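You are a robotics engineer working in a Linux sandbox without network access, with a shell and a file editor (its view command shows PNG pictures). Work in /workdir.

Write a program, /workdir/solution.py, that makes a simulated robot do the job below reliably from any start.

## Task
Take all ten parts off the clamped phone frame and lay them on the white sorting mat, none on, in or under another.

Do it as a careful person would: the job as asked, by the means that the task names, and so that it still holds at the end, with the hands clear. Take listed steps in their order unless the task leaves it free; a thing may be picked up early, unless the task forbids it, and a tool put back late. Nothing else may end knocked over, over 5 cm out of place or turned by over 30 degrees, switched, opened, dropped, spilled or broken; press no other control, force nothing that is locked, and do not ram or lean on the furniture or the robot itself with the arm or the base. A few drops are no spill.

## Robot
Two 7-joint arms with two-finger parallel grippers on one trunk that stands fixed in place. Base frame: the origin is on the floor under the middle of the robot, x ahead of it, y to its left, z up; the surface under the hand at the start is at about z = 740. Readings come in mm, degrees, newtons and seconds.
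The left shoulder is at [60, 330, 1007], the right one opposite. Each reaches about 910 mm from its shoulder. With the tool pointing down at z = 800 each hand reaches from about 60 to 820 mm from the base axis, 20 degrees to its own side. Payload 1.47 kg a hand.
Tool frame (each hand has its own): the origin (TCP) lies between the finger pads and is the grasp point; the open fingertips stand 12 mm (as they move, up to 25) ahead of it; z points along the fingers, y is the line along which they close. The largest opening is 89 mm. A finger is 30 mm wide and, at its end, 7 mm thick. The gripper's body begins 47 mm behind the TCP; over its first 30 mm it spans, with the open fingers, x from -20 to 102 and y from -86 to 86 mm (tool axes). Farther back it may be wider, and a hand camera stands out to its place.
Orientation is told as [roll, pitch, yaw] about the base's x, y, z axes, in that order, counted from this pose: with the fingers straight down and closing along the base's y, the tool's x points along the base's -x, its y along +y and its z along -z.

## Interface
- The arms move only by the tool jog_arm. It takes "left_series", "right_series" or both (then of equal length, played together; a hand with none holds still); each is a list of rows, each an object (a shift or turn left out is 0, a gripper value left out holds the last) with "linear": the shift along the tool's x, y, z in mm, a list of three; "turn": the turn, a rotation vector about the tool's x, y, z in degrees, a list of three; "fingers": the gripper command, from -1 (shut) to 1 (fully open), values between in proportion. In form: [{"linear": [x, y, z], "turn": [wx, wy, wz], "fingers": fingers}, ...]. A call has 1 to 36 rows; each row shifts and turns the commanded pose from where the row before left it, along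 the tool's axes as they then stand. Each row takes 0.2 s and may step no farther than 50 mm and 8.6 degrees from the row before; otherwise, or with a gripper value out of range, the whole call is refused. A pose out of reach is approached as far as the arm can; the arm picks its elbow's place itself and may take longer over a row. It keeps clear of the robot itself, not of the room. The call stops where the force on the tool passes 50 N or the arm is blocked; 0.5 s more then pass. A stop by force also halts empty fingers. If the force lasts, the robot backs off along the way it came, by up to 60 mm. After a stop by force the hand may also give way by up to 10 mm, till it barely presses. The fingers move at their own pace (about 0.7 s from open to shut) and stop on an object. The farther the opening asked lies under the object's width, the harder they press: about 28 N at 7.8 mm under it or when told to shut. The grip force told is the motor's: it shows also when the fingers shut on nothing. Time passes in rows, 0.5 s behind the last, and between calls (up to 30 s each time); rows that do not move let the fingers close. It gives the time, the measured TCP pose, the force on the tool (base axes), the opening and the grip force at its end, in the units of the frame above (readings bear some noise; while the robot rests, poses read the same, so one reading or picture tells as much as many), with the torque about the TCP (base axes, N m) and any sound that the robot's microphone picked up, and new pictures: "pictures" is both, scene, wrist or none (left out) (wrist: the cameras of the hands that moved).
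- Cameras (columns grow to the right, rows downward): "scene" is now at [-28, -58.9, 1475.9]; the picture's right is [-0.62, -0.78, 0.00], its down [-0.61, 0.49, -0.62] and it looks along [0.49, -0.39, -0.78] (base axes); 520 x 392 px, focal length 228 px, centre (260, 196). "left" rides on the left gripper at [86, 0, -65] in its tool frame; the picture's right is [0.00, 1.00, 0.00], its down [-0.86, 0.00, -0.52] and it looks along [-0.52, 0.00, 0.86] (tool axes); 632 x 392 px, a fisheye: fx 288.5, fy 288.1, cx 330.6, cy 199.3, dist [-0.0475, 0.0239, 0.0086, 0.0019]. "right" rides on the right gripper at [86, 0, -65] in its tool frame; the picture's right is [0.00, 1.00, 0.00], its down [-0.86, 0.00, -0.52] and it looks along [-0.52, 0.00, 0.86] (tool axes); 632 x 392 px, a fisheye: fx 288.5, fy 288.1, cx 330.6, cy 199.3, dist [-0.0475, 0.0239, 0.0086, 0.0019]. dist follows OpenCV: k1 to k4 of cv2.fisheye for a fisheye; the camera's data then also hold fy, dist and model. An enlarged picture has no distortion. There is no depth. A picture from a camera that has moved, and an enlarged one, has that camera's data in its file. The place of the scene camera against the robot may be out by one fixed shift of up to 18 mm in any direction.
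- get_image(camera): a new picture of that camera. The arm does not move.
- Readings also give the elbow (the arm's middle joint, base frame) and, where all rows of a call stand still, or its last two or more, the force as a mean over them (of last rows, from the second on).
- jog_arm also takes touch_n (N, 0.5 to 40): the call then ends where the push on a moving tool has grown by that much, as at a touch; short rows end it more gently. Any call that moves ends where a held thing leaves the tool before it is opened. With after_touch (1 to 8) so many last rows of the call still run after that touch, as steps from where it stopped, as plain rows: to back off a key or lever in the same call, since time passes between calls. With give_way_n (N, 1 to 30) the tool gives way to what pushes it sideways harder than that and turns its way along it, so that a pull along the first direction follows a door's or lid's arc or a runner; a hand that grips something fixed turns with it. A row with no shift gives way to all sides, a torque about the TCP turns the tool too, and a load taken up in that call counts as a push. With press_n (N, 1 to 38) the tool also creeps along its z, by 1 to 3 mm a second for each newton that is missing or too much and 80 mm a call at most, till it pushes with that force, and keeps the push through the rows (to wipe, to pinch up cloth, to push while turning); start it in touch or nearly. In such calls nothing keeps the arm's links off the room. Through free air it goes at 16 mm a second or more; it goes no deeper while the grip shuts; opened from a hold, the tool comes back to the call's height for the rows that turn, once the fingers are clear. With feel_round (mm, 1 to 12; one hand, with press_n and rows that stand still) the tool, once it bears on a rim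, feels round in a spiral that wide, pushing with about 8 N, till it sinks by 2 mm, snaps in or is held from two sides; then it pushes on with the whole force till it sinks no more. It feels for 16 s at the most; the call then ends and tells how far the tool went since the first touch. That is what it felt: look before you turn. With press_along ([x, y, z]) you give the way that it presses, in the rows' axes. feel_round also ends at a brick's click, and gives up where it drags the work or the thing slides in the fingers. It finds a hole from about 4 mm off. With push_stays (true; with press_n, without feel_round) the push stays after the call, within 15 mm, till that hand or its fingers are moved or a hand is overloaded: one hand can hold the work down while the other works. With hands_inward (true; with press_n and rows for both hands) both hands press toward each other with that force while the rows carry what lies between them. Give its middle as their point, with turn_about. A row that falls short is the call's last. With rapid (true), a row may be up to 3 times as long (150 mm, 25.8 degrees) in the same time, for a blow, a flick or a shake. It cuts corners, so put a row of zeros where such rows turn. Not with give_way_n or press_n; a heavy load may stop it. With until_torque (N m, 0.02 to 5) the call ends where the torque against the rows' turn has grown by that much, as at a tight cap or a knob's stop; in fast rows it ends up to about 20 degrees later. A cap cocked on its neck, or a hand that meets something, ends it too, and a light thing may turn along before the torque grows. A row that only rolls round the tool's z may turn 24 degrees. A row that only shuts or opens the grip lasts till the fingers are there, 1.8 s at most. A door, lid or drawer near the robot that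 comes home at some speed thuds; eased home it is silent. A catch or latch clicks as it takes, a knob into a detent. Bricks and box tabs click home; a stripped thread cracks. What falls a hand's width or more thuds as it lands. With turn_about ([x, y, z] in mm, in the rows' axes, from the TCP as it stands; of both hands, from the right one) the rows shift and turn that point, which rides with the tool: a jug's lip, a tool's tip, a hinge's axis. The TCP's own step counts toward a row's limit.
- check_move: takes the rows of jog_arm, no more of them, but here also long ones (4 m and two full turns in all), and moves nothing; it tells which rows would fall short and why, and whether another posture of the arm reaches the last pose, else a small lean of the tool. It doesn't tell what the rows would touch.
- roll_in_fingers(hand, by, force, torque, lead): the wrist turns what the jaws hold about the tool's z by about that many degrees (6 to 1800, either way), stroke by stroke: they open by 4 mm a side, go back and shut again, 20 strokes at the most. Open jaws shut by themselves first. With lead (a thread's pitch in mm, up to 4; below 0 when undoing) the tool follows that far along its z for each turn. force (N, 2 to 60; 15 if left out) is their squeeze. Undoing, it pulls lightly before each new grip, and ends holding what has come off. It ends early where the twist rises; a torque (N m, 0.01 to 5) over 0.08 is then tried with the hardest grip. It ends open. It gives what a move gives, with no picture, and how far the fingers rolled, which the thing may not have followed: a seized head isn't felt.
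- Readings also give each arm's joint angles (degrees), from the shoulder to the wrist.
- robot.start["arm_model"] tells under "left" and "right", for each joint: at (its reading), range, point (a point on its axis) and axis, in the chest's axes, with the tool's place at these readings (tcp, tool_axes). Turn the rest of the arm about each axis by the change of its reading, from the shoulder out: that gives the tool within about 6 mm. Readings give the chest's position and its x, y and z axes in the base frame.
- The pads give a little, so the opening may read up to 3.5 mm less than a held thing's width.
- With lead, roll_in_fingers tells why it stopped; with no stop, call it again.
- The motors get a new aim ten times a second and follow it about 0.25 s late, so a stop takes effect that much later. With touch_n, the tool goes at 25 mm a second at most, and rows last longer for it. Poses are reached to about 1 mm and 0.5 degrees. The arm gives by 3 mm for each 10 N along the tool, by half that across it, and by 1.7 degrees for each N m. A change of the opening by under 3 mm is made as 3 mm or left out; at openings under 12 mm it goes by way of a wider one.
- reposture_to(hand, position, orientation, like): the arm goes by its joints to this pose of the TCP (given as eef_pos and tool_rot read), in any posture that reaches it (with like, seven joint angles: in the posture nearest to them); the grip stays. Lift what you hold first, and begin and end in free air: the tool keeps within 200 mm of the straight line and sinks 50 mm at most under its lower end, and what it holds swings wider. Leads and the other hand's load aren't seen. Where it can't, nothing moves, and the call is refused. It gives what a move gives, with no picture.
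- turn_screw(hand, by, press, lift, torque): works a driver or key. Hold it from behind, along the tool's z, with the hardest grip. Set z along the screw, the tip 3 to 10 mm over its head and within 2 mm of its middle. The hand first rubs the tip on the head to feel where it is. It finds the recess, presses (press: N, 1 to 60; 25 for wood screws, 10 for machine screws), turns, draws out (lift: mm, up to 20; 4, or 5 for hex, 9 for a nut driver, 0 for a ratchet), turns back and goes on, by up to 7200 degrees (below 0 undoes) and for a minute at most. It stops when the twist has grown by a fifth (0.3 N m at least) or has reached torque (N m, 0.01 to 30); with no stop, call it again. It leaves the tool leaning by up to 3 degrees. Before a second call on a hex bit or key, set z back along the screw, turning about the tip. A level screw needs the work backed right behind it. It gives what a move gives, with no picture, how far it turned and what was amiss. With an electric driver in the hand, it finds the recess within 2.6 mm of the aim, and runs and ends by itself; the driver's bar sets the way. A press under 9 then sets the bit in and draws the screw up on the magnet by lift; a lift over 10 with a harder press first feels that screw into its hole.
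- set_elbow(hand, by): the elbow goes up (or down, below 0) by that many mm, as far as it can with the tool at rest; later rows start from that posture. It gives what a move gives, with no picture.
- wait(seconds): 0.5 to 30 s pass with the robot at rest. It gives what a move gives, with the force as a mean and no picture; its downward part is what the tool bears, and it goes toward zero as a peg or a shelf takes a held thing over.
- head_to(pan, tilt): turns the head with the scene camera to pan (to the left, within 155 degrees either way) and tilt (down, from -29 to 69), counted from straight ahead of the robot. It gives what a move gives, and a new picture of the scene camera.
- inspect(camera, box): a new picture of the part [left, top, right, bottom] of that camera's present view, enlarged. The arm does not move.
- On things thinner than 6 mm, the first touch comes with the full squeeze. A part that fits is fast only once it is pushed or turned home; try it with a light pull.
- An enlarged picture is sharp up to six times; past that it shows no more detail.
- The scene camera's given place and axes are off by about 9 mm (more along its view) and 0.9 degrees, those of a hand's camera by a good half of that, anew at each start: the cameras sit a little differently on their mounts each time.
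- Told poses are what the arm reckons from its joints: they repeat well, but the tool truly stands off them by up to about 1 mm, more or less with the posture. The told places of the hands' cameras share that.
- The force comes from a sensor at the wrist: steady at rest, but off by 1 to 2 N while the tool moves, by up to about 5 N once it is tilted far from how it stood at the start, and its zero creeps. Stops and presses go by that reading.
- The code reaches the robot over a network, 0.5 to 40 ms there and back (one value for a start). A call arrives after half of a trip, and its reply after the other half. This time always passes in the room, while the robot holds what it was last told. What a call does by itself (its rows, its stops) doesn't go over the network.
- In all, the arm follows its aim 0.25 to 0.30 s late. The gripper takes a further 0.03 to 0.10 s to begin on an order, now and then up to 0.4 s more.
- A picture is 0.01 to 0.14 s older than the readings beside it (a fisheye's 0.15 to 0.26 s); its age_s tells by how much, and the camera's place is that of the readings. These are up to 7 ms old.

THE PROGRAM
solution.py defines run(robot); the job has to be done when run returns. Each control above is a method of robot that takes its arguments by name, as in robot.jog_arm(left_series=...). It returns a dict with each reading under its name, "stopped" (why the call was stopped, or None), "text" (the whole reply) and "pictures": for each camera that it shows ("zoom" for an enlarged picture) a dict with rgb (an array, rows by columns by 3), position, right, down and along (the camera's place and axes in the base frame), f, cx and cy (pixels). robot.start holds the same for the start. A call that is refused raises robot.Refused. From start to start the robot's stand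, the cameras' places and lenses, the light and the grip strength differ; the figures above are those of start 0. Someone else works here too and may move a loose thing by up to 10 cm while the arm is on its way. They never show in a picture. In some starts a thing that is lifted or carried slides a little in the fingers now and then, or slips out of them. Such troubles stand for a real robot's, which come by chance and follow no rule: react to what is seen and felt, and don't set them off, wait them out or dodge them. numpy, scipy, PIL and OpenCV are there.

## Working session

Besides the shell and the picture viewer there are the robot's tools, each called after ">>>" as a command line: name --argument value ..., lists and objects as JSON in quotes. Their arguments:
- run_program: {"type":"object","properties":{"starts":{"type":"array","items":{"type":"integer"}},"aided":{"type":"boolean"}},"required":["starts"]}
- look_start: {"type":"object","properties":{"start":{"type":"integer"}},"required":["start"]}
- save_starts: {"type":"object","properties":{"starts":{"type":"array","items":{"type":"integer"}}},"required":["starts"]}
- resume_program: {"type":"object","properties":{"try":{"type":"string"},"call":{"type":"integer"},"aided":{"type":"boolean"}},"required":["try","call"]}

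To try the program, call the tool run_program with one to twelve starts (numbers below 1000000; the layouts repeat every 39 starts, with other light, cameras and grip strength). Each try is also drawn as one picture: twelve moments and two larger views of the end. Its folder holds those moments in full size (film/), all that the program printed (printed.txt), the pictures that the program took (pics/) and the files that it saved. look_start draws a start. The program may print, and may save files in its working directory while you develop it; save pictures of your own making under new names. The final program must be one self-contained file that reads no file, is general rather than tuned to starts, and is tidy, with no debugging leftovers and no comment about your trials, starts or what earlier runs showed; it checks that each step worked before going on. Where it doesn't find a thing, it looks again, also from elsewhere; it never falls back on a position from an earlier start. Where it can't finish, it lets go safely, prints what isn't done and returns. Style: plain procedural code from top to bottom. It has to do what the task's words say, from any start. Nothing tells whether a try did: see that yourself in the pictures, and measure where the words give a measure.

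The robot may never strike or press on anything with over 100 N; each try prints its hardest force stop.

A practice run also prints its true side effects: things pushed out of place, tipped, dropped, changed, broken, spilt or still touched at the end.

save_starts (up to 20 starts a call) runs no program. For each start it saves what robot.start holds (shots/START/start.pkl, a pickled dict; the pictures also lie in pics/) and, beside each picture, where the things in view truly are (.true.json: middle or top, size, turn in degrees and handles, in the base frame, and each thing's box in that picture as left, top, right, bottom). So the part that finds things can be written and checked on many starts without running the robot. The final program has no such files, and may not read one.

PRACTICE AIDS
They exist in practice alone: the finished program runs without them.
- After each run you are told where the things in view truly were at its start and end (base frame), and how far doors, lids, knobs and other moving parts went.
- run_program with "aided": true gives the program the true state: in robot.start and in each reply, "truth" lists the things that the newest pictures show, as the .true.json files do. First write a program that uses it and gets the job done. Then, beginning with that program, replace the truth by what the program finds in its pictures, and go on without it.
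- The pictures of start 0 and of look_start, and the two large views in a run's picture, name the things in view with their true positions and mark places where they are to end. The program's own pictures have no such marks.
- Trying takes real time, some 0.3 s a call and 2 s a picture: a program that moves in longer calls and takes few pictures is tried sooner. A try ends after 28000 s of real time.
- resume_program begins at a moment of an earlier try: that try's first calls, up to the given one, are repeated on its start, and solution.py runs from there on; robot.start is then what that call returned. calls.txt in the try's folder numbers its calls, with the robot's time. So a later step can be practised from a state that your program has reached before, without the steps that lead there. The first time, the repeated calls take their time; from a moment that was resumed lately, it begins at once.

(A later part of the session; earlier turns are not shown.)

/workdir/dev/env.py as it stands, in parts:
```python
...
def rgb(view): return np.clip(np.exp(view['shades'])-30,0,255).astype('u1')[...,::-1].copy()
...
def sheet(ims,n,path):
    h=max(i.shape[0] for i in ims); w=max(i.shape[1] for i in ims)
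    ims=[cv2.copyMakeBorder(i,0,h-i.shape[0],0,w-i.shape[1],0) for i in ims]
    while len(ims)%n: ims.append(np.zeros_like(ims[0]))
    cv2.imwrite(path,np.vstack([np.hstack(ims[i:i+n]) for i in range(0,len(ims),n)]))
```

```bash
cd /workdir && cat src/c_motion.py src/d_vision.py
```

```text
# ---------------------------------------------------------------- moving the arm

def read_tool(reading, hand="right"):
    axes = Rotation.from_euler("xyz", reading[hand + "_tool_rot"], degrees=True).as_matrix()
    return make_pose(axes @ TOOL_DOWN, reading[hand + "_eef_pos"])


def tip_length(opening):
    """How far the fingertips stand ahead of the TCP; they swing on 55 mm links."""
    return np.sqrt(55.0 ** 2 - (opening / 2 - 9.0) ** 2) - 29.7


def finger_command(opening):
    return -1.0 if opening <= 0 else float(min((opening + 0.3) / (FULL_OPENING / 2) - 1, 1.0))


def tool_axes(yaw, lean):
    """Tool axes from a yaw and a lean, which is a level rotation vector."""
    return turn(lean) @ spin(yaw) @ TOOL_DOWN


def yaw_and_lean(axes):
    pointing = axes[:, 2]
    lean = unit(np.cross(-UP, pointing)) * np.degrees(np.arccos(np.clip(-pointing[2], -1, 1)))
    return heading((turn(-lean) @ axes @ TOOL_DOWN)[:, 0]), lean


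def outward(job, point):
    """The level direction from the right shoulder to a point."""
    return unit((np.asarray(point, float) - job["shoulder"]) * [1, 1, 0])


def arm_strain(job, axes, origins):
    """0 where the right arm holds these tool poses at ease, rising to 1 at its limits."""
    pointing = axes[:, 2]
    hub = np.atleast_2d(origins) - 247.0 * pointing - job["shoulder"]
    offset = unit(hub - np.outer(hub @ pointing, pointing))
    wrist = hub - 76.0 * offset
    span = np.linalg.norm(wrist, axis=1)
    along = unit(wrist)
    rise = unit(UP - along[:, 2:] * along)
    near = np.clip((span ** 2 + 297.7 ** 2 - 351.2 ** 2) / (2 * span), -297.7, 297.7)
    elbow = along * near[:, None] + rise * np.sqrt(297.7 ** 2 - near ** 2)[:, None]
    forearm = unit(wrist - elbow)
    bend = np.degrees(np.arctan2(np.sum(forearm * offset, axis=1), forearm @ pointing)) + 12.7
    roll = np.degrees(np.arccos(np.clip(offset @ axes[:, 0], -1, 1)))
    return np.maximum.reduce([(span - 615.0) / 26.0, (230.0 - span) / 60.0, (40.0 - bend) / 22.0,
                              (roll - 105.0) / 35.0, np.zeros(len(span))])


def note_reply(job, reply):
    job["reading"] = reply
    job["tool"] = read_tool(reply)
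    job["opening"] = reply["right_width"]


def path_to(job, goal, step, level=False):
    """Poses from the commanded one to the goal, turning the way that the wrist has room for.

    With level, the lean turns along with the hand, so that what it holds stays level.
    """
    start = job["command"]
    yaw, lean = yaw_and_lean(start[:3, :3])
    goal_yaw, goal_lean = yaw_and_lean(goal[:3, :3])
    swing = wrap(heading(outward(job, goal[:3, 3])) - heading(outward(job, start[:3, 3])))
    wrist = job["reading"]["right_joint angles"][6] + swing
    change = wrap(goal_yaw - yaw)
    if abs(change) > 25:
        change = min((change - 360, change, change + 360), key=lambda way: abs(wrist - way))
    shift, tilt = goal[:3, 3] - start[:3, 3], spin(-change * level) @ goal_lean - lean
    count = int(max(np.linalg.norm(shift) / step, np.hypot(change, np.linalg.norm(tilt)) / 7.0)) + 1
    return [make_pose(tool_axes(yaw + change * s, spin(change * level * s) @ (lean + tilt * s)), start[:3, 3] + shift * s)
            for s in np.arange(1, count + 1) / count]


def follow(job, path, opening=None, **options):
    """Jog the right hand through the poses; tells why it stopped early, or None."""
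    for first in range(0, len(path), 36):
        poses, rows = [job["command"]], []
        for goal in path[first:first + 36]:
            linear = np.round(to_local(poses[-1], goal[:3, 3]), 1)
            angles = np.round(turn_vector(poses[-1][:3, :3].T @ goal[:3, :3]), 1)
            rows.append({"linear": linear.tolist(), "turn": angles.tolist()})
            poses.append(poses[-1] @ make_pose(turn(angles), linear))
        if opening is not None:
            rows[0]["fingers"] = finger_command(opening)
        reply = job["robot"].jog_arm(right_series=rows, **options)
        note_reply(job, reply)
        stopped = reply["stopped"] or ("out of reach" if "out of reach" in reply["text"] else None)
        miss = job["tool"][:3, 3] - poses[-1][:3, 3]
        twist = turn_vector(job["tool"][:3, :3] @ poses[-1][:3, :3].T)
        if stopped or np.linalg.norm(miss) > 6 or np.linalg.norm(twist) > 3:
            job["command"] = job["tool"]
        elif np.linalg.norm(reply["right_force"]) > 2:
            job["command"] = poses[-1]
        else:
            job["command"] = make_pose(turn(0.3 * twist) @ poses[-1][:3, :3], poses[-1][:3, 3] + 0.3 * miss)
        if stopped:
            return stopped
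    return None


def move(job, goal, step=40.0, level=False, **options):
    return follow(job, path_to(job, goal, step, level), **options)


def set_opening(job, opening):
    note_reply(job, job["robot"].jog_arm(right_series=[{"fingers": finger_command(opening)}]))


def backed(tool, distance):
    return shifted(tool, -distance * tool[:3, 2])


def above_things(job, tool):
    """The pose drawn back along the fingers till it clears everything on the bench."""
    return backed(tool, max(job["bench"]["pose"][2, 3] + 80 - tool[2, 3], 0) / -tool[2, 2])


def travel(job, goal, opening):
    """Take the empty hand to the goal through free air, and let it come to rest."""
    clear = above_things(job, job["command"])
    if clear[2, 3] > job["command"][2, 3] + 3:
        move(job, clear, 12)
    stopped = move(job, goal, opening=opening)
    if job["reading"]["right_elbow"][2] < job["shoulder"][2] + 20:
        note_reply(job, job["robot"].set_elbow(hand="right", by=200))
    note_reply(job, job["robot"].wait(seconds=0.6))
    return stopped


def settle(job, goal, tolerance):
    """Go to the goal, and take out what the readings show of a sideways miss."""
    stopped = move(job, goal, 10, touch_n=6)
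    for _ in range(4):
        miss = to_local(job["tool"], goal[:3, 3])
        if stopped or abs(miss[1]) < tolerance and abs(miss[0]) < 0.8:
            break
        stopped = move(job, shifted(job["command"], 0.8 * job["tool"][:3, :3] @ miss))
    return stopped


def swing_left_arm_aside(job):
    """Turn the left arm about its shoulder, out of the right arm's way."""
    tool = read_tool(job["reading"], "left")
    shoulder = job["shoulder"] * [1, -1, 1]
    angle = 25 - heading(tool[:3, 3] - shoulder)
    if angle > 1:
        count = int(angle / 4) + 1
        stride = np.linalg.inv(tool) @ nudge([0, 0, 0, 0, 0, angle / count], shoulder) @ tool
        row = {"linear": stride[:3, 3].tolist(), "turn": turn_vector(stride[:3, :3]).tolist()}
        job["robot"].jog_arm(left_series=[row] * count)


# ---------------------------------------------------------------- fitting shapes to pictures

def make_view(picture):
    axes = np.column_stack([picture["right"], picture["down"], picture["along"]])
    shades = cv2.GaussianBlur(np.log(picture["rgb"].astype(np.float32) + 30), (0, 0), 0.8)
    return {"camera": make_pose(axes, picture["position"]), "shades": shades, "hand": [],
            "focal": np.array([picture["f"], picture.get("fy", picture["f"])]),
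            "centre": np.array([picture["cx"], picture["cy"]]), "fisheye": picture.get("dist")}


def project(view, mount, points):
    """Pixels of points; mount is how the camera truly sits against its told place."""
    seen = to_local(view["camera"] @ mount, points)
    if view["fisheye"] is None:
        return view["centre"] + view["focal"] * seen[..., :2] / np.maximum(seen[..., 2:], 1.0)
    angle = np.arccos(unit(seen)[..., 2:])
    bent = angle * np.polyval([*view["fisheye"][::-1], 1.0], angle ** 2)
    return view["centre"] + view["focal"] * unit(seen[..., :2]) * bent


def sample(image, pixels):
    flat = pixels.reshape(-1, 2).astype(np.float32)
    grid = np.resize(flat, (len(flat) // 1024 + 1, 1024, 2))
    values = cv2.remap(image, grid, None, cv2.INTER_LINEAR, borderMode=cv2.BORDER_REPLICATE)
    return values.reshape(grid.shape[0] * 1024, -1)[:len(flat)].reshape(*pixels.shape[:-1], values[0, 0].size)


def in_picture(view, pixels):
    return np.all((pixels > 3) & (pixels < np.array(view["shades"].shape[1::-1]) - 4), axis=-1)


def crossing(piece, starts, rays, shrink=0.0):
    """Where along each ray it enters and leaves a block."""
    rate = rays @ piece["normals"].T + 1e-9
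    share = (piece["offsets"] - shrink - starts @ piece["normals"].T) / rate
    return np.where(rate < 0, share, -np.inf).max(-1), np.where(rate > 0, share, np.inf).min(-1)


def hidden(things, eye, points):
    """Which points have one of the things between them and the eye."""
    covered = np.zeros(len(points), bool)
    for thing in things:
        starts = to_local(thing["pose"], points)
        for piece in thing["blocks"]:
            if piece["solid"]:
                enter, leave = crossing(piece, starts, to_local(thing["pose"], eye) - starts, 0.05)
                covered |= enter.clip(0) < leave.clip(None, 1)
    return covered


def find_edges(view, mount, points, directions, reach):
    """For each point, the way across its edge, the likeliest edge pixel that way, and its weight."""
    pixels = project(view, mount, points)
    along = unit(project(view, mount, points + directions) - pixels)
    across = along[:, ::-1] * [1, -1]
    steps = np.arange(-reach - 2, reach + 2.5)
    line = pixels[:, None] + steps[:, None] * across[:, None]
    profile = sum(sample(view["shades"], line + side * along[:, None]) for side in (-1.5, 0, 1.5)) / 3
    slope = np.linalg.norm(profile[:, 2:] - profile[:, :-2], axis=2)
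    before, middle, after = slope[:, :-2], slope[:, 1:-1], slope[:, 2:]
    offset = steps[2:-2] + np.clip(0.5 * (after - before) / np.maximum(2 * middle - before - after, 1e-6), -0.5, 0.5)
    merit = (middle >= before) * (middle > after) * np.exp(-(offset / reach) ** 2) / (1 + (0.15 / (middle + 1e-6)) ** 2)
    best = np.arange(len(points)), merit.argmax(1)
    return across, pixels + offset[best][:, None] * across, merit[best]


def fit_edges(views, mount, group, others, freedom, reaches, mount_freedom=(0,) * 6):
    """Move a group of things as one, and the camera on its mount, till their edges lie on those in the views.

    The freedoms are the likely errors of shift and turn; reaches are the pixels searched, round by round.
    Gives the group's motion, the mount, and the share of the edges that the views bear out.
    """
    spread = np.r_[freedom, mount_freedom].astype(float)
    free = np.flatnonzero(spread)
    pivot = middle_of(group[0])
    points = np.vstack([to_world(thing["pose"], thing["points"]) for thing in group])
    directions = np.vstack([thing["directions"] @ thing["pose"][:3, :3].T for thing in group])
    seen = [in_picture(view, project(view, mount, points))
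            & ~hidden([*group, *others, *view["hand"]], (view["camera"] @ mount)[:3, 3], points) for view in views]

    def state(change):
        return nudge(change[:6], pivot), nudge(change[6:], np.zeros(3)) @ mount

    def misses(change):
        motion, eye = state(change)
        return np.concatenate([np.sum((project(view, eye, to_world(motion, points[keep])) - edge) * across, axis=1)
                               for view, keep, (across, edge, _) in zip(views, seen, found)])

    change = np.zeros(12)
    for reach in reaches:
        motion, eye = state(change)
        found = [find_edges(view, eye, to_world(motion, points[keep]), directions[keep] @ motion[:3, :3].T, reach)
                 for view, keep in zip(views, seen)]
        merit = np.concatenate([weight for _, _, weight in found])
        miss = misses(change)
        slopes = np.column_stack([(misses(change + 0.1 * np.eye(12)[k]) - miss) / 0.1 for k in free])
        step = np.zeros(len(free))
        for width in (1.0, 0.6, 0.4, 0.4):
            weights = merit / (1 + ((miss + slopes @ step) / (width * reach)) ** 2) ** 2 / reach ** 2
            step = -np.linalg.solve(slopes.T * weights @ slopes + np.diag(spread[free] ** -2),
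                                    slopes.T @ (weights * miss) + change[free] / spread[free] ** 2)
        change[free] += step
    return *state(change), np.sum(merit * np.exp(-(misses(change) / 1.5) ** 2)) / max(len(merit), 20)


def level_grid(centre, radius, step):
    """Points of a level square round the centre; columns run along x, rows along y."""
    ticks = np.arange(-int(radius / step), int(radius / step) + 1) * step
    return np.asarray(centre, float) + np.stack([*np.meshgrid(ticks, ticks), np.zeros((len(ticks),) * 2)], -1)


def find_sheet(view, mount, sheet, tint, centre, radius):
    """The patch on the bench that stands out in a tint and is most like the sheet: its pose and the likeness."""
    step, size = 4.0, np.ptp(sheet["box"], axis=0)[:2]
    grid = level_grid(centre, radius, step)
    pixels = project(view, mount, grid)
    shown = in_picture(view, pixels)
    strength = sample(view["shades"], pixels) @ tint
    best = None, 0.0
    for level in np.linspace(*np.percentile(strength[shown], [40, 99.9]), 30) if shown.any() else ():
        patches = cv2.morphologyEx(((strength > level) & shown).astype(np.uint8), cv2.MORPH_OPEN, np.ones((3, 3)))
        for contour in cv2.findContours(patches, cv2.RETR_EXTERNAL, cv2.CHAIN_APPROX_SIMPLE)[0]:
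            middle, sides, angle = cv2.minAreaRect(contour)
            ratios = np.sort(sides)[::-1] * step / size + 1e-6
            likeness = cv2.contourArea(contour) / max(np.prod(sides), 1) * np.prod(np.minimum(ratios, 1 / ratios))
            if likeness > best[1]:
                best = make_pose(spin(angle + 90 * (sides[1] > sides[0])), grid[0, 0] + step * np.r_[middle, 0]), likeness
    return best


def edge_field(views, mount, grid):
    """How strongly, and which way, edges run on a level plane, as far as the views agree."""
    total = np.zeros((*grid.shape[:2], 2), np.float32)
    for view in views:
        pixels = project(view, mount, grid)
        down, right = np.gradient(sample(view["shades"], pixels), axis=(0, 1))
        xx, yy, xy = (np.sum(product, axis=2) for product in (right * right, down * down, right * down))
        total += np.dstack([xx - yy, 2 * xy]) * (in_picture(view, pixels) / (xx + yy + 0.06 ** 2))[..., None]
    return cv2.GaussianBlur(total / len(views), (0, 0), 0.8)


def search_frame(views, mount, group, radius):
    """Likely motions of the group on the bench, from where its upper edges match those in the views."""
    step, pivot = 1.5, group[0]["pose"][:3, 3]
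    points = np.vstack([to_world(thing["pose"], thing["points"]) for thing in group])
    directions = np.vstack([thing["directions"] @ thing["pose"][:3, :3].T for thing in group])
    upper = (points[:, 2] > pivot[2] + 22) & (np.abs(directions[:, 2]) < 0.5) & ~hidden(group, pivot + 1e4 * UP, points)
    size = int(100 / step)
    grid = level_grid(pivot + 25 * UP, radius + 100, step)
    field = edge_field(views, mount, grid)
    found = []
    for yaw in range(0, 360, 3):
        columns, rows = ((points[upper] - pivot) @ spin(yaw).T / step + size).round().astype(int).T[:2]
        doubled = 2 * np.radians(heading(directions[upper].T) + yaw + 90)
        template = np.zeros((2 * size + 1, 2 * size + 1, 2), np.float32)
        template[rows, columns] = np.c_[np.cos(doubled), np.sin(doubled)]
        _, score, _, (column, row) = cv2.minMaxLoc(cv2.matchTemplate(field, template, cv2.TM_CCORR))
        found.append((score, yaw, *(grid[row + size, column + size] - pivot)[:2]))
    return [nudge([x, y, 0, 0, 0, yaw], pivot) for _, yaw, x, y in sorted(found)[-6:]]
```

```bash
cd /workdir && cat src/e_plan.py src/f_survey.py
```

```text
# ---------------------------------------------------------------- planning a grip and a spot on the mat

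HAND_CORNERS = np.array([[x, y, -47.0] for x, y in ((102, 45), (102, -45), (-20, 86), (-20, -86), (30, 86), (30, -86))])
AWAY = np.r_[np.arange(0.25, 14, 0.5), np.arange(15, 45, 2.0)]
SLACKS = {0.6: 0.0, 1.2: 1.6, 2.0: 2.4, 3.0: 2.8}


def surroundings(job, part):
    others = [other for other in job["parts"] if other is not part and other["place"] != "lost"]
    return [job["bench"], job["board"], job["frame"], job["brackets"], *others]


def lies_on(upper, lower):
    return hidden([lower], middle_of(lower) - 1e4 * UP, to_world(upper["pose"], upper["points"])).any()


def fingertips(opening):
    reach = opening / 2 + FINGER_THICKNESS
    return np.array([[x, y, tip_length(opening)] for x in (-15, 0, 15) for y in (-reach, reach)])


def depth_map(things, frame, xs, ys):
    """How far along the frame's z the first surface lies, for rows of y and columns of x."""
    depth = np.full((len(ys), len(xs)), 99.0)
    grid = np.stack([*np.meshgrid(xs, ys), 0 * depth], -1)
    for thing in things:
        pose = np.linalg.inv(frame) @ thing["pose"]
        for piece in (piece for piece in thing["blocks"] if piece["solid"]):
            corners = to_world(pose, np.vstack([piece["top"], piece["bottom"]]))
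            low, high = corners.min(0), corners.max(0)
            window = np.ix_((ys > low[1]) & (ys < high[1]), (xs > low[0]) & (xs < high[0]))
            if depth[window].size:
                enter, leave = crossing(piece, to_local(pose, grid[window]), pose[2, :3])
                depth[window] = np.minimum(depth[window], np.where(enter < leave, enter, 99.0))
    return depth


def free_depth(depth, start, end):
    """How deep the tips can go at each x, where the fingers sweep from start to end off the part's two sides."""
    into_round = np.maximum(start - AWAY, AWAY - end).clip(-TIP_ROUNDING, 0) + TIP_ROUNDING
    recess = TIP_ROUNDING - np.sqrt(TIP_ROUNDING ** 2 - into_round ** 2)
    recess = np.where(AWAY > end, 15 + 0.8 * (AWAY - end - 7).clip(0), np.where(AWAY < start, 99, recess))
    return minimum_filter1d((depth + np.tile(recess, 2)[:, None]).min(0), 61)


def side_faces(part, axis, way):
    """Points round the faces that a pad may press on one side of the part; film is left out."""
    faces = []
    for piece in part["blocks"]:
        box = piece["box"].copy()
        if np.ptp(box[:, 2]) > 1 and abs(box[way, axis] - part["box"][way, axis]) < 0.6:
            box[:, :2] += np.array([[1], [-1]]) * piece["corner"] * (0.3 if axis == 2 else 1.0)
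            box[:, axis] = piece["box"][way, axis]
            ticks = [np.linspace(low, high, int(2 * (high - low)) + 1) for low, high in box.T]
            grid = np.stack(np.meshgrid(*ticks), -1).reshape(-1, 3)
            faces.append(grid[np.isclose(grid[:, None], box).any(1).sum(1) > 1])
    return np.vstack(faces)


def resting_pose(part):
    """The part's pose, turned level about its middle."""
    axes = part["pose"][:3, :3]
    upper = axes[:, np.abs(axes[2]).argmax()]
    tilt = unit(np.cross(upper * np.sign(upper[2]), UP)) * np.degrees(np.arccos(min(abs(upper[2]), 1)))
    return nudge(np.r_[0, 0, 0, tilt], middle_of(part)) @ part["pose"]


def best_grip(part, things, axes, faces):
    """The best place for fingers held in these axes: the tool's pose, its slack and merit, or None."""
    frame = make_pose(axes, middle_of(part))
    sides = sorted((to_local(frame, face) for face in faces), key=lambda side: side[:, 1].mean())
    near, far = sides[0][:, 1].min(), sides[1][:, 1].max()
    span = np.abs(np.vstack(sides)[:, 0]).max()
    xs = np.arange(-span - 31, span + 31, 0.5)
    depth = depth_map(things, frame, xs, np.r_[near - AWAY, far + AWAY])
    between = [np.abs(side[:, 0] - xs[:, None]) < 15 for side in sides]
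    shoulder = np.max([np.where(inside, side[:, 2], 99).min(1) for inside, side in zip(between, sides)], axis=0)
    underside = outline_of(part)[:, 2].min() - frame[2, 3]
    best = None
    for slack, bonus in SLACKS.items():
        limit = free_depth(depth, 0, FINGER_THICKNESS + 2 * slack)
        bears = (free_depth(depth, slack, FINGER_THICKNESS + slack) < limit + 0.4) & (limit < shoulder + 5.5)
        tip = np.where(bears, limit, np.minimum(limit - 0.5, shoulder + 5))
        pressed = [inside & (side[:, 2] < tip[:, None] - TIP_ROUNDING) for inside, side in zip(between, sides)]
        offsets = [np.linalg.norm((side @ axes.T)[:, :2] - (side[:, 1:2] * axes[:2, 1]), axis=1) for side in sides]
        lever = np.max([np.where(touch, offset, 99).min(1) for touch, offset in zip(pressed, offsets)], axis=0)
        patch = np.min([touch.sum(1) for touch in pressed], axis=0) / 2
        hang = underside - (xs * axes[2, 0] - 15 * abs(axes[2, 0]) + tip * axes[2, 2])
        overlap = tip - shoulder
        merit = (bonus + np.interp(overlap, [2.1, 2.5, 3, 4.5], [-5, -1, 1, 1.8]) + 0.1 * np.minimum(patch, 10)
                 - 0.4 * np.sqrt((lever - np.min(offsets[0])).clip(0)) - 0.4 * (hang - 1).clip(0) - 0.01 * np.abs(xs))
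        merit = minimum_filter1d(np.where((overlap > 2.1) & (np.abs(xs) < span + 15), merit, -99), 7)
        k = merit.argmax()
        if merit[k] > (best["merit"] if best else -99) and far - near + 2 * slack < FULL_OPENING - 2:
            origin = to_world(frame, [xs[k], (near + far) / 2, tip[k] - tip_length(far - near)])
            best = {"tool": make_pose(axes, origin), "width": far - near, "slack": slack, "bears": bears[k],
                    "overlap": overlap[k], "merit": merit[k]}
    return best


def hand_cost(job, axes, origins):
    """What it costs to hold the hand there: infinite out of reach, or where its body would come too low."""
    strain = arm_strain(job, axes, origins)
    lowest = np.atleast_2d(origins)[:, 2] + (HAND_CORNERS @ axes[2]).min()
    return np.where((strain < 1) & (lowest > job["bench"]["pose"][2, 3] + 36), 2 * strain ** 2, np.inf)


def possible_grips(job, part):
    """Grips on the part as it lies, the best for each closing line, lean and camera side."""
    things = surroundings(job, part)
    grips = {}
    for twist in (0, 30, 60) if part["blocks"][0]["corner"] else (0,):
        turned = dict(part, pose=part["pose"] @ make_pose(spin(twist), 0))
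        own = turned["pose"][:3, :3]
        upright = np.abs(own[2]).argmax()
        down = -own[:, upright] * np.sign(own[2, upright])
        for axis in (axis for axis in range(3) if axis != upright and np.ptp(part["box"][:, axis]) < 80):
            faces = [to_world(turned["pose"], side_faces(part, axis, way)) for way in (0, 1)]
            square = np.column_stack([np.cross(own[:, axis], down), own[:, axis], down])
            for lean, roll in product((0, 8, -8, 15, -15, 22, -22, 30, -30, 40, -40), (0, 2.5, -2.5, 4.5, -4.5)):
                axes = square @ turn([roll, 0, 0]) @ turn([0, lean, 0])
                rough = middle_of(part) - 24 * axes[:, 2]
                flips = [flip for flip in (0, 180) if np.isfinite(hand_cost(job, axes @ spin(flip), rough)[0])]
                grip = best_grip(turned, things, axes, faces) if flips else None
                for flip in flips if grip else ():
                    tool = grip["tool"] @ make_pose(spin(flip), 0)
                    kind = twist, axis, lean
                    merit = (grip["merit"] - hand_cost(job, tool[:3, :3], tool[:3, 3])[0] - 0.02 * abs(lean)
                             - 0.1 * abs(roll) - 1.5 * part["failed"].count(kind))
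                    if merit > grips.get((kind, flip), {"merit": -99})["merit"]:
                        grips[kind, flip] = dict(grip, kind=kind, merit=merit, hold=np.linalg.inv(part["pose"]) @ tool)
    return sorted(grips.values(), key=lambda grip: -grip["merit"])


def room_on_mat(job, part):
    """A map of the mat, a pixel to the millimetre, of the distances to the other parts and to the mat's border."""
    half = job["mat"]["box"][1, :2]
    free = np.ones((2 * half[::-1]).astype(int), np.uint8)
    for other in job["parts"]:
        if other is not part and other["place"] != "lost":
            corners = to_local(job["mat"]["pose"], outline_of(other))[:, :2] + half
            cv2.fillConvexPoly(free, cv2.convexHull(corners.round().astype(np.int32)), 0)
    x, y = np.meshgrid(*(length - np.abs(np.arange(2 * length) - length) for length in half))
    return np.dstack([cv2.distanceTransform(free, cv2.DIST_L2, 5).clip(0, 99), np.minimum(x, y) - 1]).astype(np.float32)


def best_spot(job, part, grip, room):
    """Where to lay the part so held: its pose on the mat and the cost, which is infinite without room."""
    mat, middle, level = job["mat"], middle_of(part), resting_pose(part)
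    spots = to_world(mat["pose"], level_grid([0, 0, 0], 120, 8).reshape(-1, 3))
    square = heading(mat["pose"][:, 0]) - heading(level[:, np.abs(level[2, :3]).argmin()])
    shape = np.vstack([part["corners"], part["points"][::8]])
    tips = to_world(grip["hold"], fingertips(grip["width"] + 8))
    distance = np.linalg.norm(spots - job["frame"]["pose"][:3, 3], axis=1)
    outwards = np.cross(outward(job, mat["pose"][:3, 3]), UP)
    best = None, np.inf
    for yaw, tilt in product(range(0, 360, 45), (0, 8, 16, 24)):
        pose = shifted(nudge(np.r_[0, 0, 0, tilt * outwards], middle) @ nudge([0, 0, 0, 0, 0, square + yaw], middle)
                       @ level, -middle)
        body, fingers, tool = to_world(pose, shape), to_world(pose, tips), pose @ grip["hold"]
        places = spots - min(body[:, 2].min(), fingers[:, 2].min()) * UP
        cost = hand_cost(job, tool[:3, :3], places + tool[:3, 3] + 8 * UP)
        if np.isinf(cost).all():
            continue
        (gap, border), (finger_gap, _) = (
            sample(room, to_local(mat["pose"], spots[:, None] + points)[..., :2] + mat["box"][1, :2]).min(1).T
            for points in (body, fingers))
        fall = places[0, 2] - spots[0, 2] - np.abs(level[2, :3]) @ np.ptp(part["box"], axis=0) / 2
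        cost += (0.3 * fall + 0.04 * tilt + 0.3 * (yaw % 90 > 0) + 0.08 * (24 - gap).clip(0)
                 + 0.08 * (24 - border).clip(0) + 0.05 * (12 - finger_gap).clip(0) - 0.003 * distance)
        cost[(gap < 9) | (border < 10) | (finger_gap < 5)] = np.inf
        if cost.min() < best[1]:
            best = shifted(pose, places[cost.argmin()]), cost.min()
    return best


def plan_transfer(job, part):
    """The best grip together with its spot on the mat, or None."""
    room = room_on_mat(job, part)
    best = None
    for grip in possible_grips(job, part)[:20]:
        if best is None or grip["merit"] + 1.3 > best["merit"]:
            spot, cost = best_spot(job, part, grip, room)
            if grip["merit"] - cost > (best["merit"] if best else -99):
                best = dict(grip, spot=spot, merit=grip["merit"] - cost)
    return best


# ---------------------------------------------------------------- looking round

ON_BENCH = np.array([1, 1, 0, 0, 0, 0.5])
BLUE_TINT, WHITE_TINT = [-1, 0, 1], [1, 1, 1]


def fingers_now(job):
    return make_thing("fingers", finger_blocks(job["opening"]), 50, job["tool"])


def look(job, point, radius):
    """An enlarged picture, from the right hand, of what lies within the radius of a point."""
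    lens = dict(job["lens"], camera=job["tool"] @ job["camera_on_tool"])
    pixels = project(lens, job["mount"], point + radius * spin(0)[0] @ turn(np.outer(range(0, 360, 30), UP)))
    low = pixels.min(0).clip([110, 0], [480, 320])
    high = pixels.max(0).clip(low + 70, [550, 390])
    picture = job["robot"].inspect(camera="right", box=[int(edge) for edge in (*low, *high)])["pictures"]["zoom"]
    return dict(make_view(picture), hand=[fingers_now(job)])


def look_widely(job):
    return dict(make_view(job["robot"].get_image(camera="right")["pictures"]["right"]), hand=[fingers_now(job)])


def hover_over(job, point, height, yaw):
    """Aim the open hand at a point from a height, turned by yaw from outward, and leaning no more than it must."""
    out = outward(job, point)
    poses = [above_things(job, backed(make_pose(tool_axes(heading(out) + yaw, lean * np.cross(out, UP)), point), height))
             for lean in (0, 8, -8, 16, -16, 24, 32, 40)]
    travel(job, min(poses, key=lambda pose: max(arm_strain(job, pose[:3, :3], pose[:3, 3])[0], 0.4)), FULL_OPENING)


def frame_group(job):
    return [job["frame"], *(part for part in job["parts"] if part["place"] == "seat")]


def moved(things, motion):
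    return [dict(thing, pose=motion @ thing["pose"]) for thing in things]


def shift_frame(job, motion):
    for thing in (*frame_group(job), job["brackets"]):
        thing["pose"] = motion @ thing["pose"]


def find_board(job):
    """Spot the blue work board with the head camera, turning the head if need be."""
    picture = job["robot"].start["pictures"]["scene"]
    for pan, tilt in ((-35, 50), (5, 45), (45, 45), (-70, 45), (0, 65)):
        pose, likeness = find_sheet(make_view(picture), np.eye(4), job["board"], BLUE_TINT, [400, 0, BENCH_Z], 700)
        if likeness > 0.45:
            job["board"]["pose"] = pose
            return True
        picture = job["robot"].head_to(pan=pan, tilt=tilt)["pictures"]["scene"]
    return False


def find_frame(job):
    """Search for the clamped frame round where it was last thought to be, from several sides if need be."""
    for yaw, height in ((180, 170), (100, 190), (260, 190), (180, 240)):
        centre = job["frame"]["pose"][:3, 3] + 25 * UP
        hover_over(job, centre, height, yaw)
        views = [look(job, centre, 200)]
        fits = []
        for guess in search_frame(views, job["mount"], frame_group(job), 130):
            motion, _, support = fit_edges(views, job["mount"], moved(frame_group(job), guess), [],
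                                           [5, 5, 5 * (not job["calibrated"]), 0, 0, 3], (6, 4, 3, 2))
            motion[2, 3] = 0
            fits.append((support - 1e-4 * abs(heading((motion @ guess)[:, 0])), motion @ guess))
        support, motion = max(fits, key=lambda fit: fit[0])
        if support > 0.3:
            shift_frame(job, motion)
            return True
    return False


def find_mat(job):
    """Find the white mat, and where the board now lies, from high over the bench."""
    centre = job["frame"]["pose"][:3, 3]
    targets = [centre + spin(angle) @ outward(job, centre) * reach for angle, reach in ((0, 0), (-90, 200), (90, 200))]
    for attempt in range(5):
        hover_over(job, targets[0], 230, 180)
        view = look_widely(job)
        for name, tint in (("board", BLUE_TINT), ("mat", WHITE_TINT)):
            pose, likeness = find_sheet(view, job["mount"], job[name], tint, centre, 600)
            if likeness > 0.8:
                options = [dict(job[name], pose=pose @ make_pose(spin(angle), 0)) for angle in (0, 90)]
                fits = [fit_edges([view], job["mount"], [sheet], [job["frame"]], 8 * ON_BENCH, (6, 4, 3, 2))
                        for sheet in options]
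                best = np.argmax([fit[2] for fit in fits])
                job[name]["pose"] = fits[best][0] @ options[best]["pose"]
        if likeness > 0.8:
            return True
        targets = [pose[:3, 3], *targets[1:]] if likeness > 0.4 and attempt == 0 else [*targets[1:], targets[0]]
    return False


def calibrate(job):
    """Work out how the hand camera sits, from pictures of the frame from four sides and of the fingers."""
    views = []
    for yaw, along in ((90, -45), (150, 45), (210, -45), (270, 45)):
        hover_over(job, to_world(job["frame"]["pose"], [along, 0, 25]), 100, yaw)
        views.append(look(job, to_world(job["frame"]["pose"], [0, 0, 20]), 120))
    for reaches in ((24, 18, 12, 8), (6, 4, 3, 2, 2)):
        motion, job["mount"], support = fit_edges(views, job["mount"], frame_group(job), [], 10 * ON_BENCH, reaches,
                                                  [6, 6, 6, 0.8, 0.8, 0.8])
        shift_frame(job, motion)
    job["calibrated"] = support > 0.3
    return job["calibrated"]


def centre_camera_on_fingers(job):
    """Take out the camera's last sideways error, which the two fingers show best."""
    set_opening(job, 25)
    job["robot"].wait(seconds=0.5)
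    tip, half = tip_length(job["opening"]), job["opening"] / 2
    blocks = [block(-width, width, *sorted(way * (half + np.array(span))), tip - 15, tip - back, "black")
              for way in (-1, 1) for width, span, back in ((15, (0, 2), 2.5), (15.5, (2, FINGER_THICKNESS), 1.5))]
    view = dict(look(job, to_world(job["tool"], [0, 0, tip]), 35), hand=[])
    fingers = make_thing("fingers", blocks, 1, job["tool"])
    _, mount, support = fit_edges([view], job["mount"], [fingers], [], np.zeros(6), (10, 6, 4, 3), [1, 0.5, 0, 0, 0, 0])
    if support > 0.1:
        job["mount"] = shifted(job["mount"], [mount[0, 3] - job["mount"][0, 3], 0, 0])
```

```bash
cd /workdir && cat src/h_work.py dev/tail.py dev/env.py
```

```text
# ---------------------------------------------------------------- moving one part

def holding(job, grip):
    return abs(job["opening"] - grip["width"] + 1) < 3


def aim_at(job, part, grip):
    """Hover before the part and correct its place from a picture; tells whether it lies as expected."""
    travel(job, above_things(job, backed(part["pose"] @ grip["hold"], 30)), grip["width"] + 20)
    view = look(job, middle_of(part), 70)
    if part["place"] == "seat":
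        motion, _, support = fit_edges([view], job["mount"], frame_group(job), [], 2 * ON_BENCH, (10, 6, 4, 3, 2))
        if support < 0.2:
            return False
        shift_frame(job, motion)
    return True


def take_hold(job, part, grip):
    """Lower the fingers round the part and shut them; tells whether they hold it."""
    tool = part["pose"] @ grip["hold"]
    set_opening(job, grip["width"] + 2 * grip["slack"])
    if settle(job, backed(tool, grip["overlap"] + 3), 0.15 + 0.1 * grip["slack"]):
        return False
    extension = tip_length(grip["width"]) - tip_length(job["opening"])
    for _ in range(3):
        short = to_local(job["tool"], tool[:3, 3])[2] + extension * grip["bears"]
        touched = move(job, backed(job["command"], -short - 1.5 * grip["bears"]), 1.0, touch_n=1.5)
        short = to_local(job["tool"], tool[:3, 3])[2] + extension * grip["bears"]
        if short < (0.8 if touched else 0.4):
            break
    if short > grip["overlap"] - 1:
        return False
    set_opening(job, 0)
    return holding(job, grip)


def carry(job, part, grip):
    """Lift the held part, bring it over its spot and set it down; gives False if it got away."""
    goal = grip["spot"] @ grip["hold"]
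    height = job["bench"]["pose"][2, 3] + 40 + 0.05 * np.ptp(part["box"], axis=0).max()
    start = job["command"]
    if move(job, shifted(start, 8 * UP), 2) or not holding(job, grip):
        return False
    lifted = shifted(start, max(height - outline_of(part)[:, 2].min(), 12) * UP)
    over = shifted(goal, (height - job["bench"]["pose"][2, 3]) * UP)
    for pose, step in ((lifted, 8), (over, 16), (shifted(goal, 14 * UP), 8)):
        move(job, pose, step, level=True)
        if not holding(job, grip):
            return False
    if not move(job, shifted(goal, 3 * UP), 2.5, touch_n=2.5):
        move(job, shifted(goal, -3 * UP), 1.2, touch_n=2)
    return holding(job, grip)


def transfer(job, part, grip):
    if not aim_at(job, part, grip):
        find_frame(job)
        return
    if not take_hold(job, part, grip):
        part["failed"].append(grip["kind"])
        set_opening(job, grip["width"] + 2 * grip["slack"])
        return
    grip["hold"] = np.linalg.inv(part["pose"]) @ job["tool"]
    done = carry(job, part, grip)
    part["pose"] = job["tool"] @ np.linalg.inv(grip["hold"])
    part["place"] = "mat" if done else "lost"
    set_opening(job, max(grip["width"] + 7, 14))


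def next_transfer(job):
    """The next part to move, with its grip: the first one that is easy to take, or else the easiest."""
    present = [part for part in job["parts"] if part["place"] != "lost"]
    plans = []
    for part in present:
        if part["place"] != "mat" and len(part["failed"]) < 8 and not any(
                lies_on(other, part) for other in present if other is not part):
            grip = plan_transfer(job, part)
            if grip:
                plans.append((part, grip))
                if grip["merit"] > 2:
                    break
    return max(plans, key=lambda plan: plan[1]["merit"], default=None)


def start_job(robot):
    lens = make_view(robot.start["pictures"]["right"])
    job = {"robot": robot, "lens": lens, "mount": np.eye(4), "calibrated": False,
           "shoulder": np.add(robot.start["chest position"], robot.start["arm_model"]["right"]["point"][0])}
    note_reply(job, robot.start)
    job["command"] = job["tool"]
    job["camera_on_tool"] = np.linalg.inv(job["tool"]) @ lens["camera"]
    level = make_pose(np.eye(3), BENCH_Z * UP)
    for name, blocks, spacing in (("bench", BENCH, 500), ("board", BOARD, 5), ("mat", MAT, 5), ("frame", FRAME, 2.5),
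                                  ("brackets", bracket_blocks(), 5)):
        job[name] = make_thing(name, blocks, spacing, level)
    job["parts"] = [dict(make_thing(name, blocks, 1.5, shifted(level, seat)), place="seat", failed=[])
                    for name, (seat, blocks) in PARTS.items()]
    return job


def run(robot):
    job = start_job(robot)
    swing_left_arm_aside(job)
    if not find_board(job):
        print("Nothing done: the work board was not found.")
        return
    shift_frame(job, job["board"]["pose"] @ np.linalg.inv(job["frame"]["pose"]))
    if not (find_frame(job) and calibrate(job) and find_mat(job)):
        print("Nothing done: the frame or the mat was not found.")
        return
    centre_camera_on_fingers(job)
    for _ in range(40):
        plan = next_transfer(job)
        if plan is None:
            break
        transfer(job, *plan)
    hover_over(job, job["frame"]["pose"][:3, 3], 200, 180)
    print([part["name"] for part in job["parts"] if part["place"] != "mat"])


# ---- dev logging (not part of the final program)
import time as _time, pickle as _pickle, traceback as _tb
np.set_printoptions(precision=2, suppress=True, linewidth=200)
_L = {'f': None, 't0': _time.time(), 'views': [], 'job': None, 'ev': []}
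def _log(*a):
    if _L['f'] is None: _L['f'] = open('log.txt', 'w')
    print('%5.0f' % (_time.time() - _L['t0']), *a, file=_L['f'], flush=True)
def _snapshot(job):
    return {k: ([dict(p, failed=list(p['failed'])) for p in v] if k == 'parts' else dict(v) if k in ('frame', 'board', 'mat', 'bench', 'brackets') else v)
            for k, v in job.items() if k not in ('robot', 'reading', 'lens')}
def _wrap(name, after):
    if name not in globals(): return
    f = globals()[name]
    def g(*a, **k):
        r = f(*a, **k); after(r, *a, **k); return r
    globals()[name] = g
def _loc(job, p): return to_local(job['frame']['pose'], p)
def _follow(r, job, path, **k):
    R = job['reading']; tips = to_world(job['tool'], fingertips(job['opening']))
    _log('   jog t%.0f n%d' % (R['t'], len(path)), ' '.join('%s%.1f' % (a[0], b) for a, b in k.items()), 'tcp', _loc(job, job['tool'][:3, 3]), 'miss', to_local(job['tool'], path[-1][:3, 3]), 'low %.1f w%.1f' % (_loc(job, tips)[:, 2].min(), job['opening']), 'F', R['right_force'], 'q', np.round(R['right_joint angles']).astype(int), 'el', int(R['right_elbow'][2]), (r or '')[:70].replace('stopped in row','STOP').replace('(right hand): the ',''))
_wrap('follow', _follow)
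_wrap('set_opening', lambda r, job, w: _log('   open', round(w, 1), '->', job['opening'], 'F', job['reading']['right_force'], 'tcp', _loc(job, job['tool'][:3, 3])))
def _fit(r, views, mount, group, *a):
    c = middle_of(group[0])
    if not _L.get('quiet'): _log('   fit', group[0]['name'], len(group), 'd', to_world(r[0], c) - c, turn_vector(r[0][:3, :3]), 'mount', r[1][:3, 3], turn_vector(r[1][:3, :3]), 's%.2f' % r[2])
_wrap('fit_edges', _fit)
_wrap('find_sheet', lambda r, v, m, sheet, *a: _log('   sheet', sheet['name'], None if r[0] is None else r[0][:3, 3], round(r[1], 2)))
def _view(r, job, *a):
    _L['views'].append({'view': {k: v for k, v in r.items() if isinstance(v, (list, type(None))) or np.size(v) < 100}, 'rgb': cv2.imencode('.png', np.round(np.exp(r['shades']) - 30).clip(0, 255).astype('u1'))[1], 'job': _snapshot(job)})
    _log('   view', len(_L['views']) - 1)
_wrap('look', _view); _wrap('look_widely', _view)
def _plan(r, job):
    if r:
        p, g = r; tool = p['pose'] @ g['hold']
        _log('PLAN', p['name'], p['place'], 'm%.1f ov%.1f slack%.1f bears%d w%.1f' % (g['merit'], g['overlap'], g['slack'], g['bears'], g['width']), g['kind'], 'y', job['frame']['pose'][:3, :3].T @ tool[:3, 1], 'tcp', _loc(job, tool[:3, 3]), 'spot', _loc(job, g['spot'][:3, 3]))
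_wrap('next_transfer', _plan)
for _n in ('aim_at', 'take_hold', 'carry', 'locate'):
    def _res(r, job, part, *a, _n=_n, **k):
        _log(' ', _n, part['name'], r)
        if not r or _n == 'locate': _L['ev'].append('%s:%s%s' % (_n, part['name'][:5], '' if not r else '+'))
    _wrap(_n, _res)
_run = run
def run(robot):
    _L.update(f=None, t0=_time.time(), views=[], ev=[])
    try: _run(robot)
    except Exception:
        _log(_tb.format_exc()); raise
    finally:
        _pickle.dump(_L['views'], open('views.pkl', 'wb'))
        print(' '.join(_L['ev']), '%.0fs' % (_time.time() - _L['t0']))
import glob,pickle,sys,time,json,cv2,numpy as np
np.set_printoptions(precision=2,suppress=True,linewidth=170)
for f in sorted(glob.glob('/workdir/src/*.py')): exec(compile(open(f).read(),f,'exec'))
def rgb(view): return np.clip(np.exp(view['shades'])-30,0,255).astype('u1')[...,::-1].copy()
def overlay(view,mount,things,scale=2,others=(),colour=(255,0,255),im=None):
    if im is None: im=cv2.resize(rgb(view),None,fx=scale,fy=scale,interpolation=cv2.INTER_CUBIC)
    for t in things:
        p,_=edge_samples(t['blocks'],0.5)
        p=to_world(t['pose'],p); k=~hidden(list(things)+list(others),(view['camera']@mount)[:3,3],p)
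        for q in (project(view,mount,p[k])+0.5)*scale-0.5:
            x,y=int(round(q[0])),int(round(q[1]))
            if 0<=x<im.shape[1] and 0<=y<im.shape[0]: im[y,x]=colour
    return im
def truth(s): return {t['name']:t for f in glob.glob('/workdir/shots/%d/pics/*.true.json'%s) for t in json.load(open(f))['things']}
def sheet(ims,n,path):
    h=max(i.shape[0] for i in ims); w=max(i.shape[1] for i in ims)
    ims=[cv2.copyMakeBorder(i,0,h-i.shape[0],0,w-i.shape[1],0) for i in ims]
    while len(ims)%n: ims.append(np.zeros_like(ims[0]))
    cv2.imwrite(path,np.vstack([np.hstack(ims[i:i+n]) for i in range(0,len(ims),n)]))
```

```bash
cd /workdir && ls runs/021_start9 runs/021_start9/pics | head -70; cat runs/021_start9/calls.txt | sed -n 60,110p | cut -c1-150
```

```text
runs/021_start9:
calls.txt
film
film.png
log.txt
pics
printed.txt
solution.py
views.pkl

runs/021_start9/pics:
000_left.json
000_left.png
000_right.json
000_right.png
000_scene.json
000_scene.png
005_zoom.json
005_zoom.png
009_zoom.json
009_zoom.png
012_zoom.json
012_zoom.png
016_zoom.json
016_zoom.png
019_zoom.json
019_zoom.png
023_right.json
023_right.png
026_zoom.json
026_zoom.png
030_zoom.json
030_zoom.png
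049_zoom.json
049_zoom.png
069_zoom.json
069_zoom.png
090_zoom.json
090_zoom.png
109_zoom.json
109_zoom.png
118_zoom.json
118_zoom.png
137_zoom.json
137_zoom.png
145_zoom.json
145_zoom.png
153_zoom.json
153_zoom.png
161_zoom.json
161_zoom.png
169_zoom.json
169_zoom.png
177_zoom.json
177_zoom.png
184_zoom.json
184_zoom.png
192_zoom.json
192_zoom.png
200_zoom.json
200_zoom.png
208_zoom.json
208_zoom.png
215_zoom.json
215_zoom.png
223_zoom.json
223_zoom.png
230_zoom.json
230_zoom.png
251_zoom.json
60 97.5 s jog_arm
61 100.0 s jog_arm
62 101.0 s jog_arm
63 102.6 s jog_arm
64 103.4 s jog_arm
65 108.0 s jog_arm
66 109.4 s jog_arm
67 111.0 s jog_arm
68 112.8 s jog_arm
69 113.8 s jog_arm
70 116.4 s jog_arm
71 119.6 s jog_arm
72 120.8 s wait
73 120.8 s inspect
74 122.7 s jog_arm
75 124.4 s jog_arm
76 125.2 s jog_arm
77 126.0 s jog_arm
78 126.9 s jog_arm
79 127.7 s jog_arm
80 130.0 s jog_arm
81 131.6 s jog_arm
82 133.2 s jog_arm
83 134.2 s jog_arm
84 136.2 s jog_arm
85 137.6 s jog_arm
86 139.7 s jog_arm
87 140.7 s jog_arm
88 141.8 s wait
89 141.9 s inspect
90 143.1 s jog_arm
91 144.9 s jog_arm
92 145.7 s jog_arm
93 151.7 s jog_arm
94 153.7 s jog_arm
95 154.8 s wait
96 154.8 s inspect
97 156.7 s jog_arm
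98 158.3 s jog_arm
99 159.1 s jog_arm
100 161.5 s jog_arm
101 162.5 s jog_arm
102 164.1 s jog_arm
103 165.1 s jog_arm
104 170.2 s jog_arm
105 171.6 s jog_arm
106 173.2 s jog_arm
107 175.1 s jog_arm
108 176.1 s jog_arm
109 181.5 s jog_arm
110 185.0 s jog_arm
```

```bash
cd /workdir && cat > dev/showviews.py <<'EOF'
import sys; sys.path.insert(0,'/workdir/dev')
from env import *
def load(run):
    V=pickle.load(open('/workdir/runs/%s/views.pkl'%run,'rb'))
    for v in V:
        im=cv2.imdecode(v['rgb'],1)
        v['view']['shades']=np.log(im.astype(np.float32)+30)
        v['view'].setdefault('fisheye',None)
    return V
if __name__=='__main__':
    V=load(sys.argv[1]); idx=[int(a) for a in sys.argv[2:]]
    sheet([rgb(V[i]['view']) for i in idx],2,'/workdir/v/views.png')
    print([V[i]['view']['shades'].shape for i in idx])
EOF
python dev/showviews.py 021_start9 10 11 12 13; cat runs/021_start9/printed.txt | cut -c1-600 | head -40
```

```text
[(632, 632, 3), (632, 632, 3), (632, 632, 3), (632, 632, 3)]
['battery', 'main board', 'small camera', 'earpiece']
carry:batte take_hold:main  take_hold:small take_hold:small take_hold:small take_hold:small take_hold:small take_hold:small take_hold:small take_hold:small take_hold:main  take_hold:main  take_hold:earpi take_hold:main  take_hold:main  take_hold:main  take_hold:main  take_hold:main  take_hold:earpi take_hold:earpi take_hold:earpi take_hold:earpi take_hold:earpi take_hold:earpi take_hold:earpi 667s
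```

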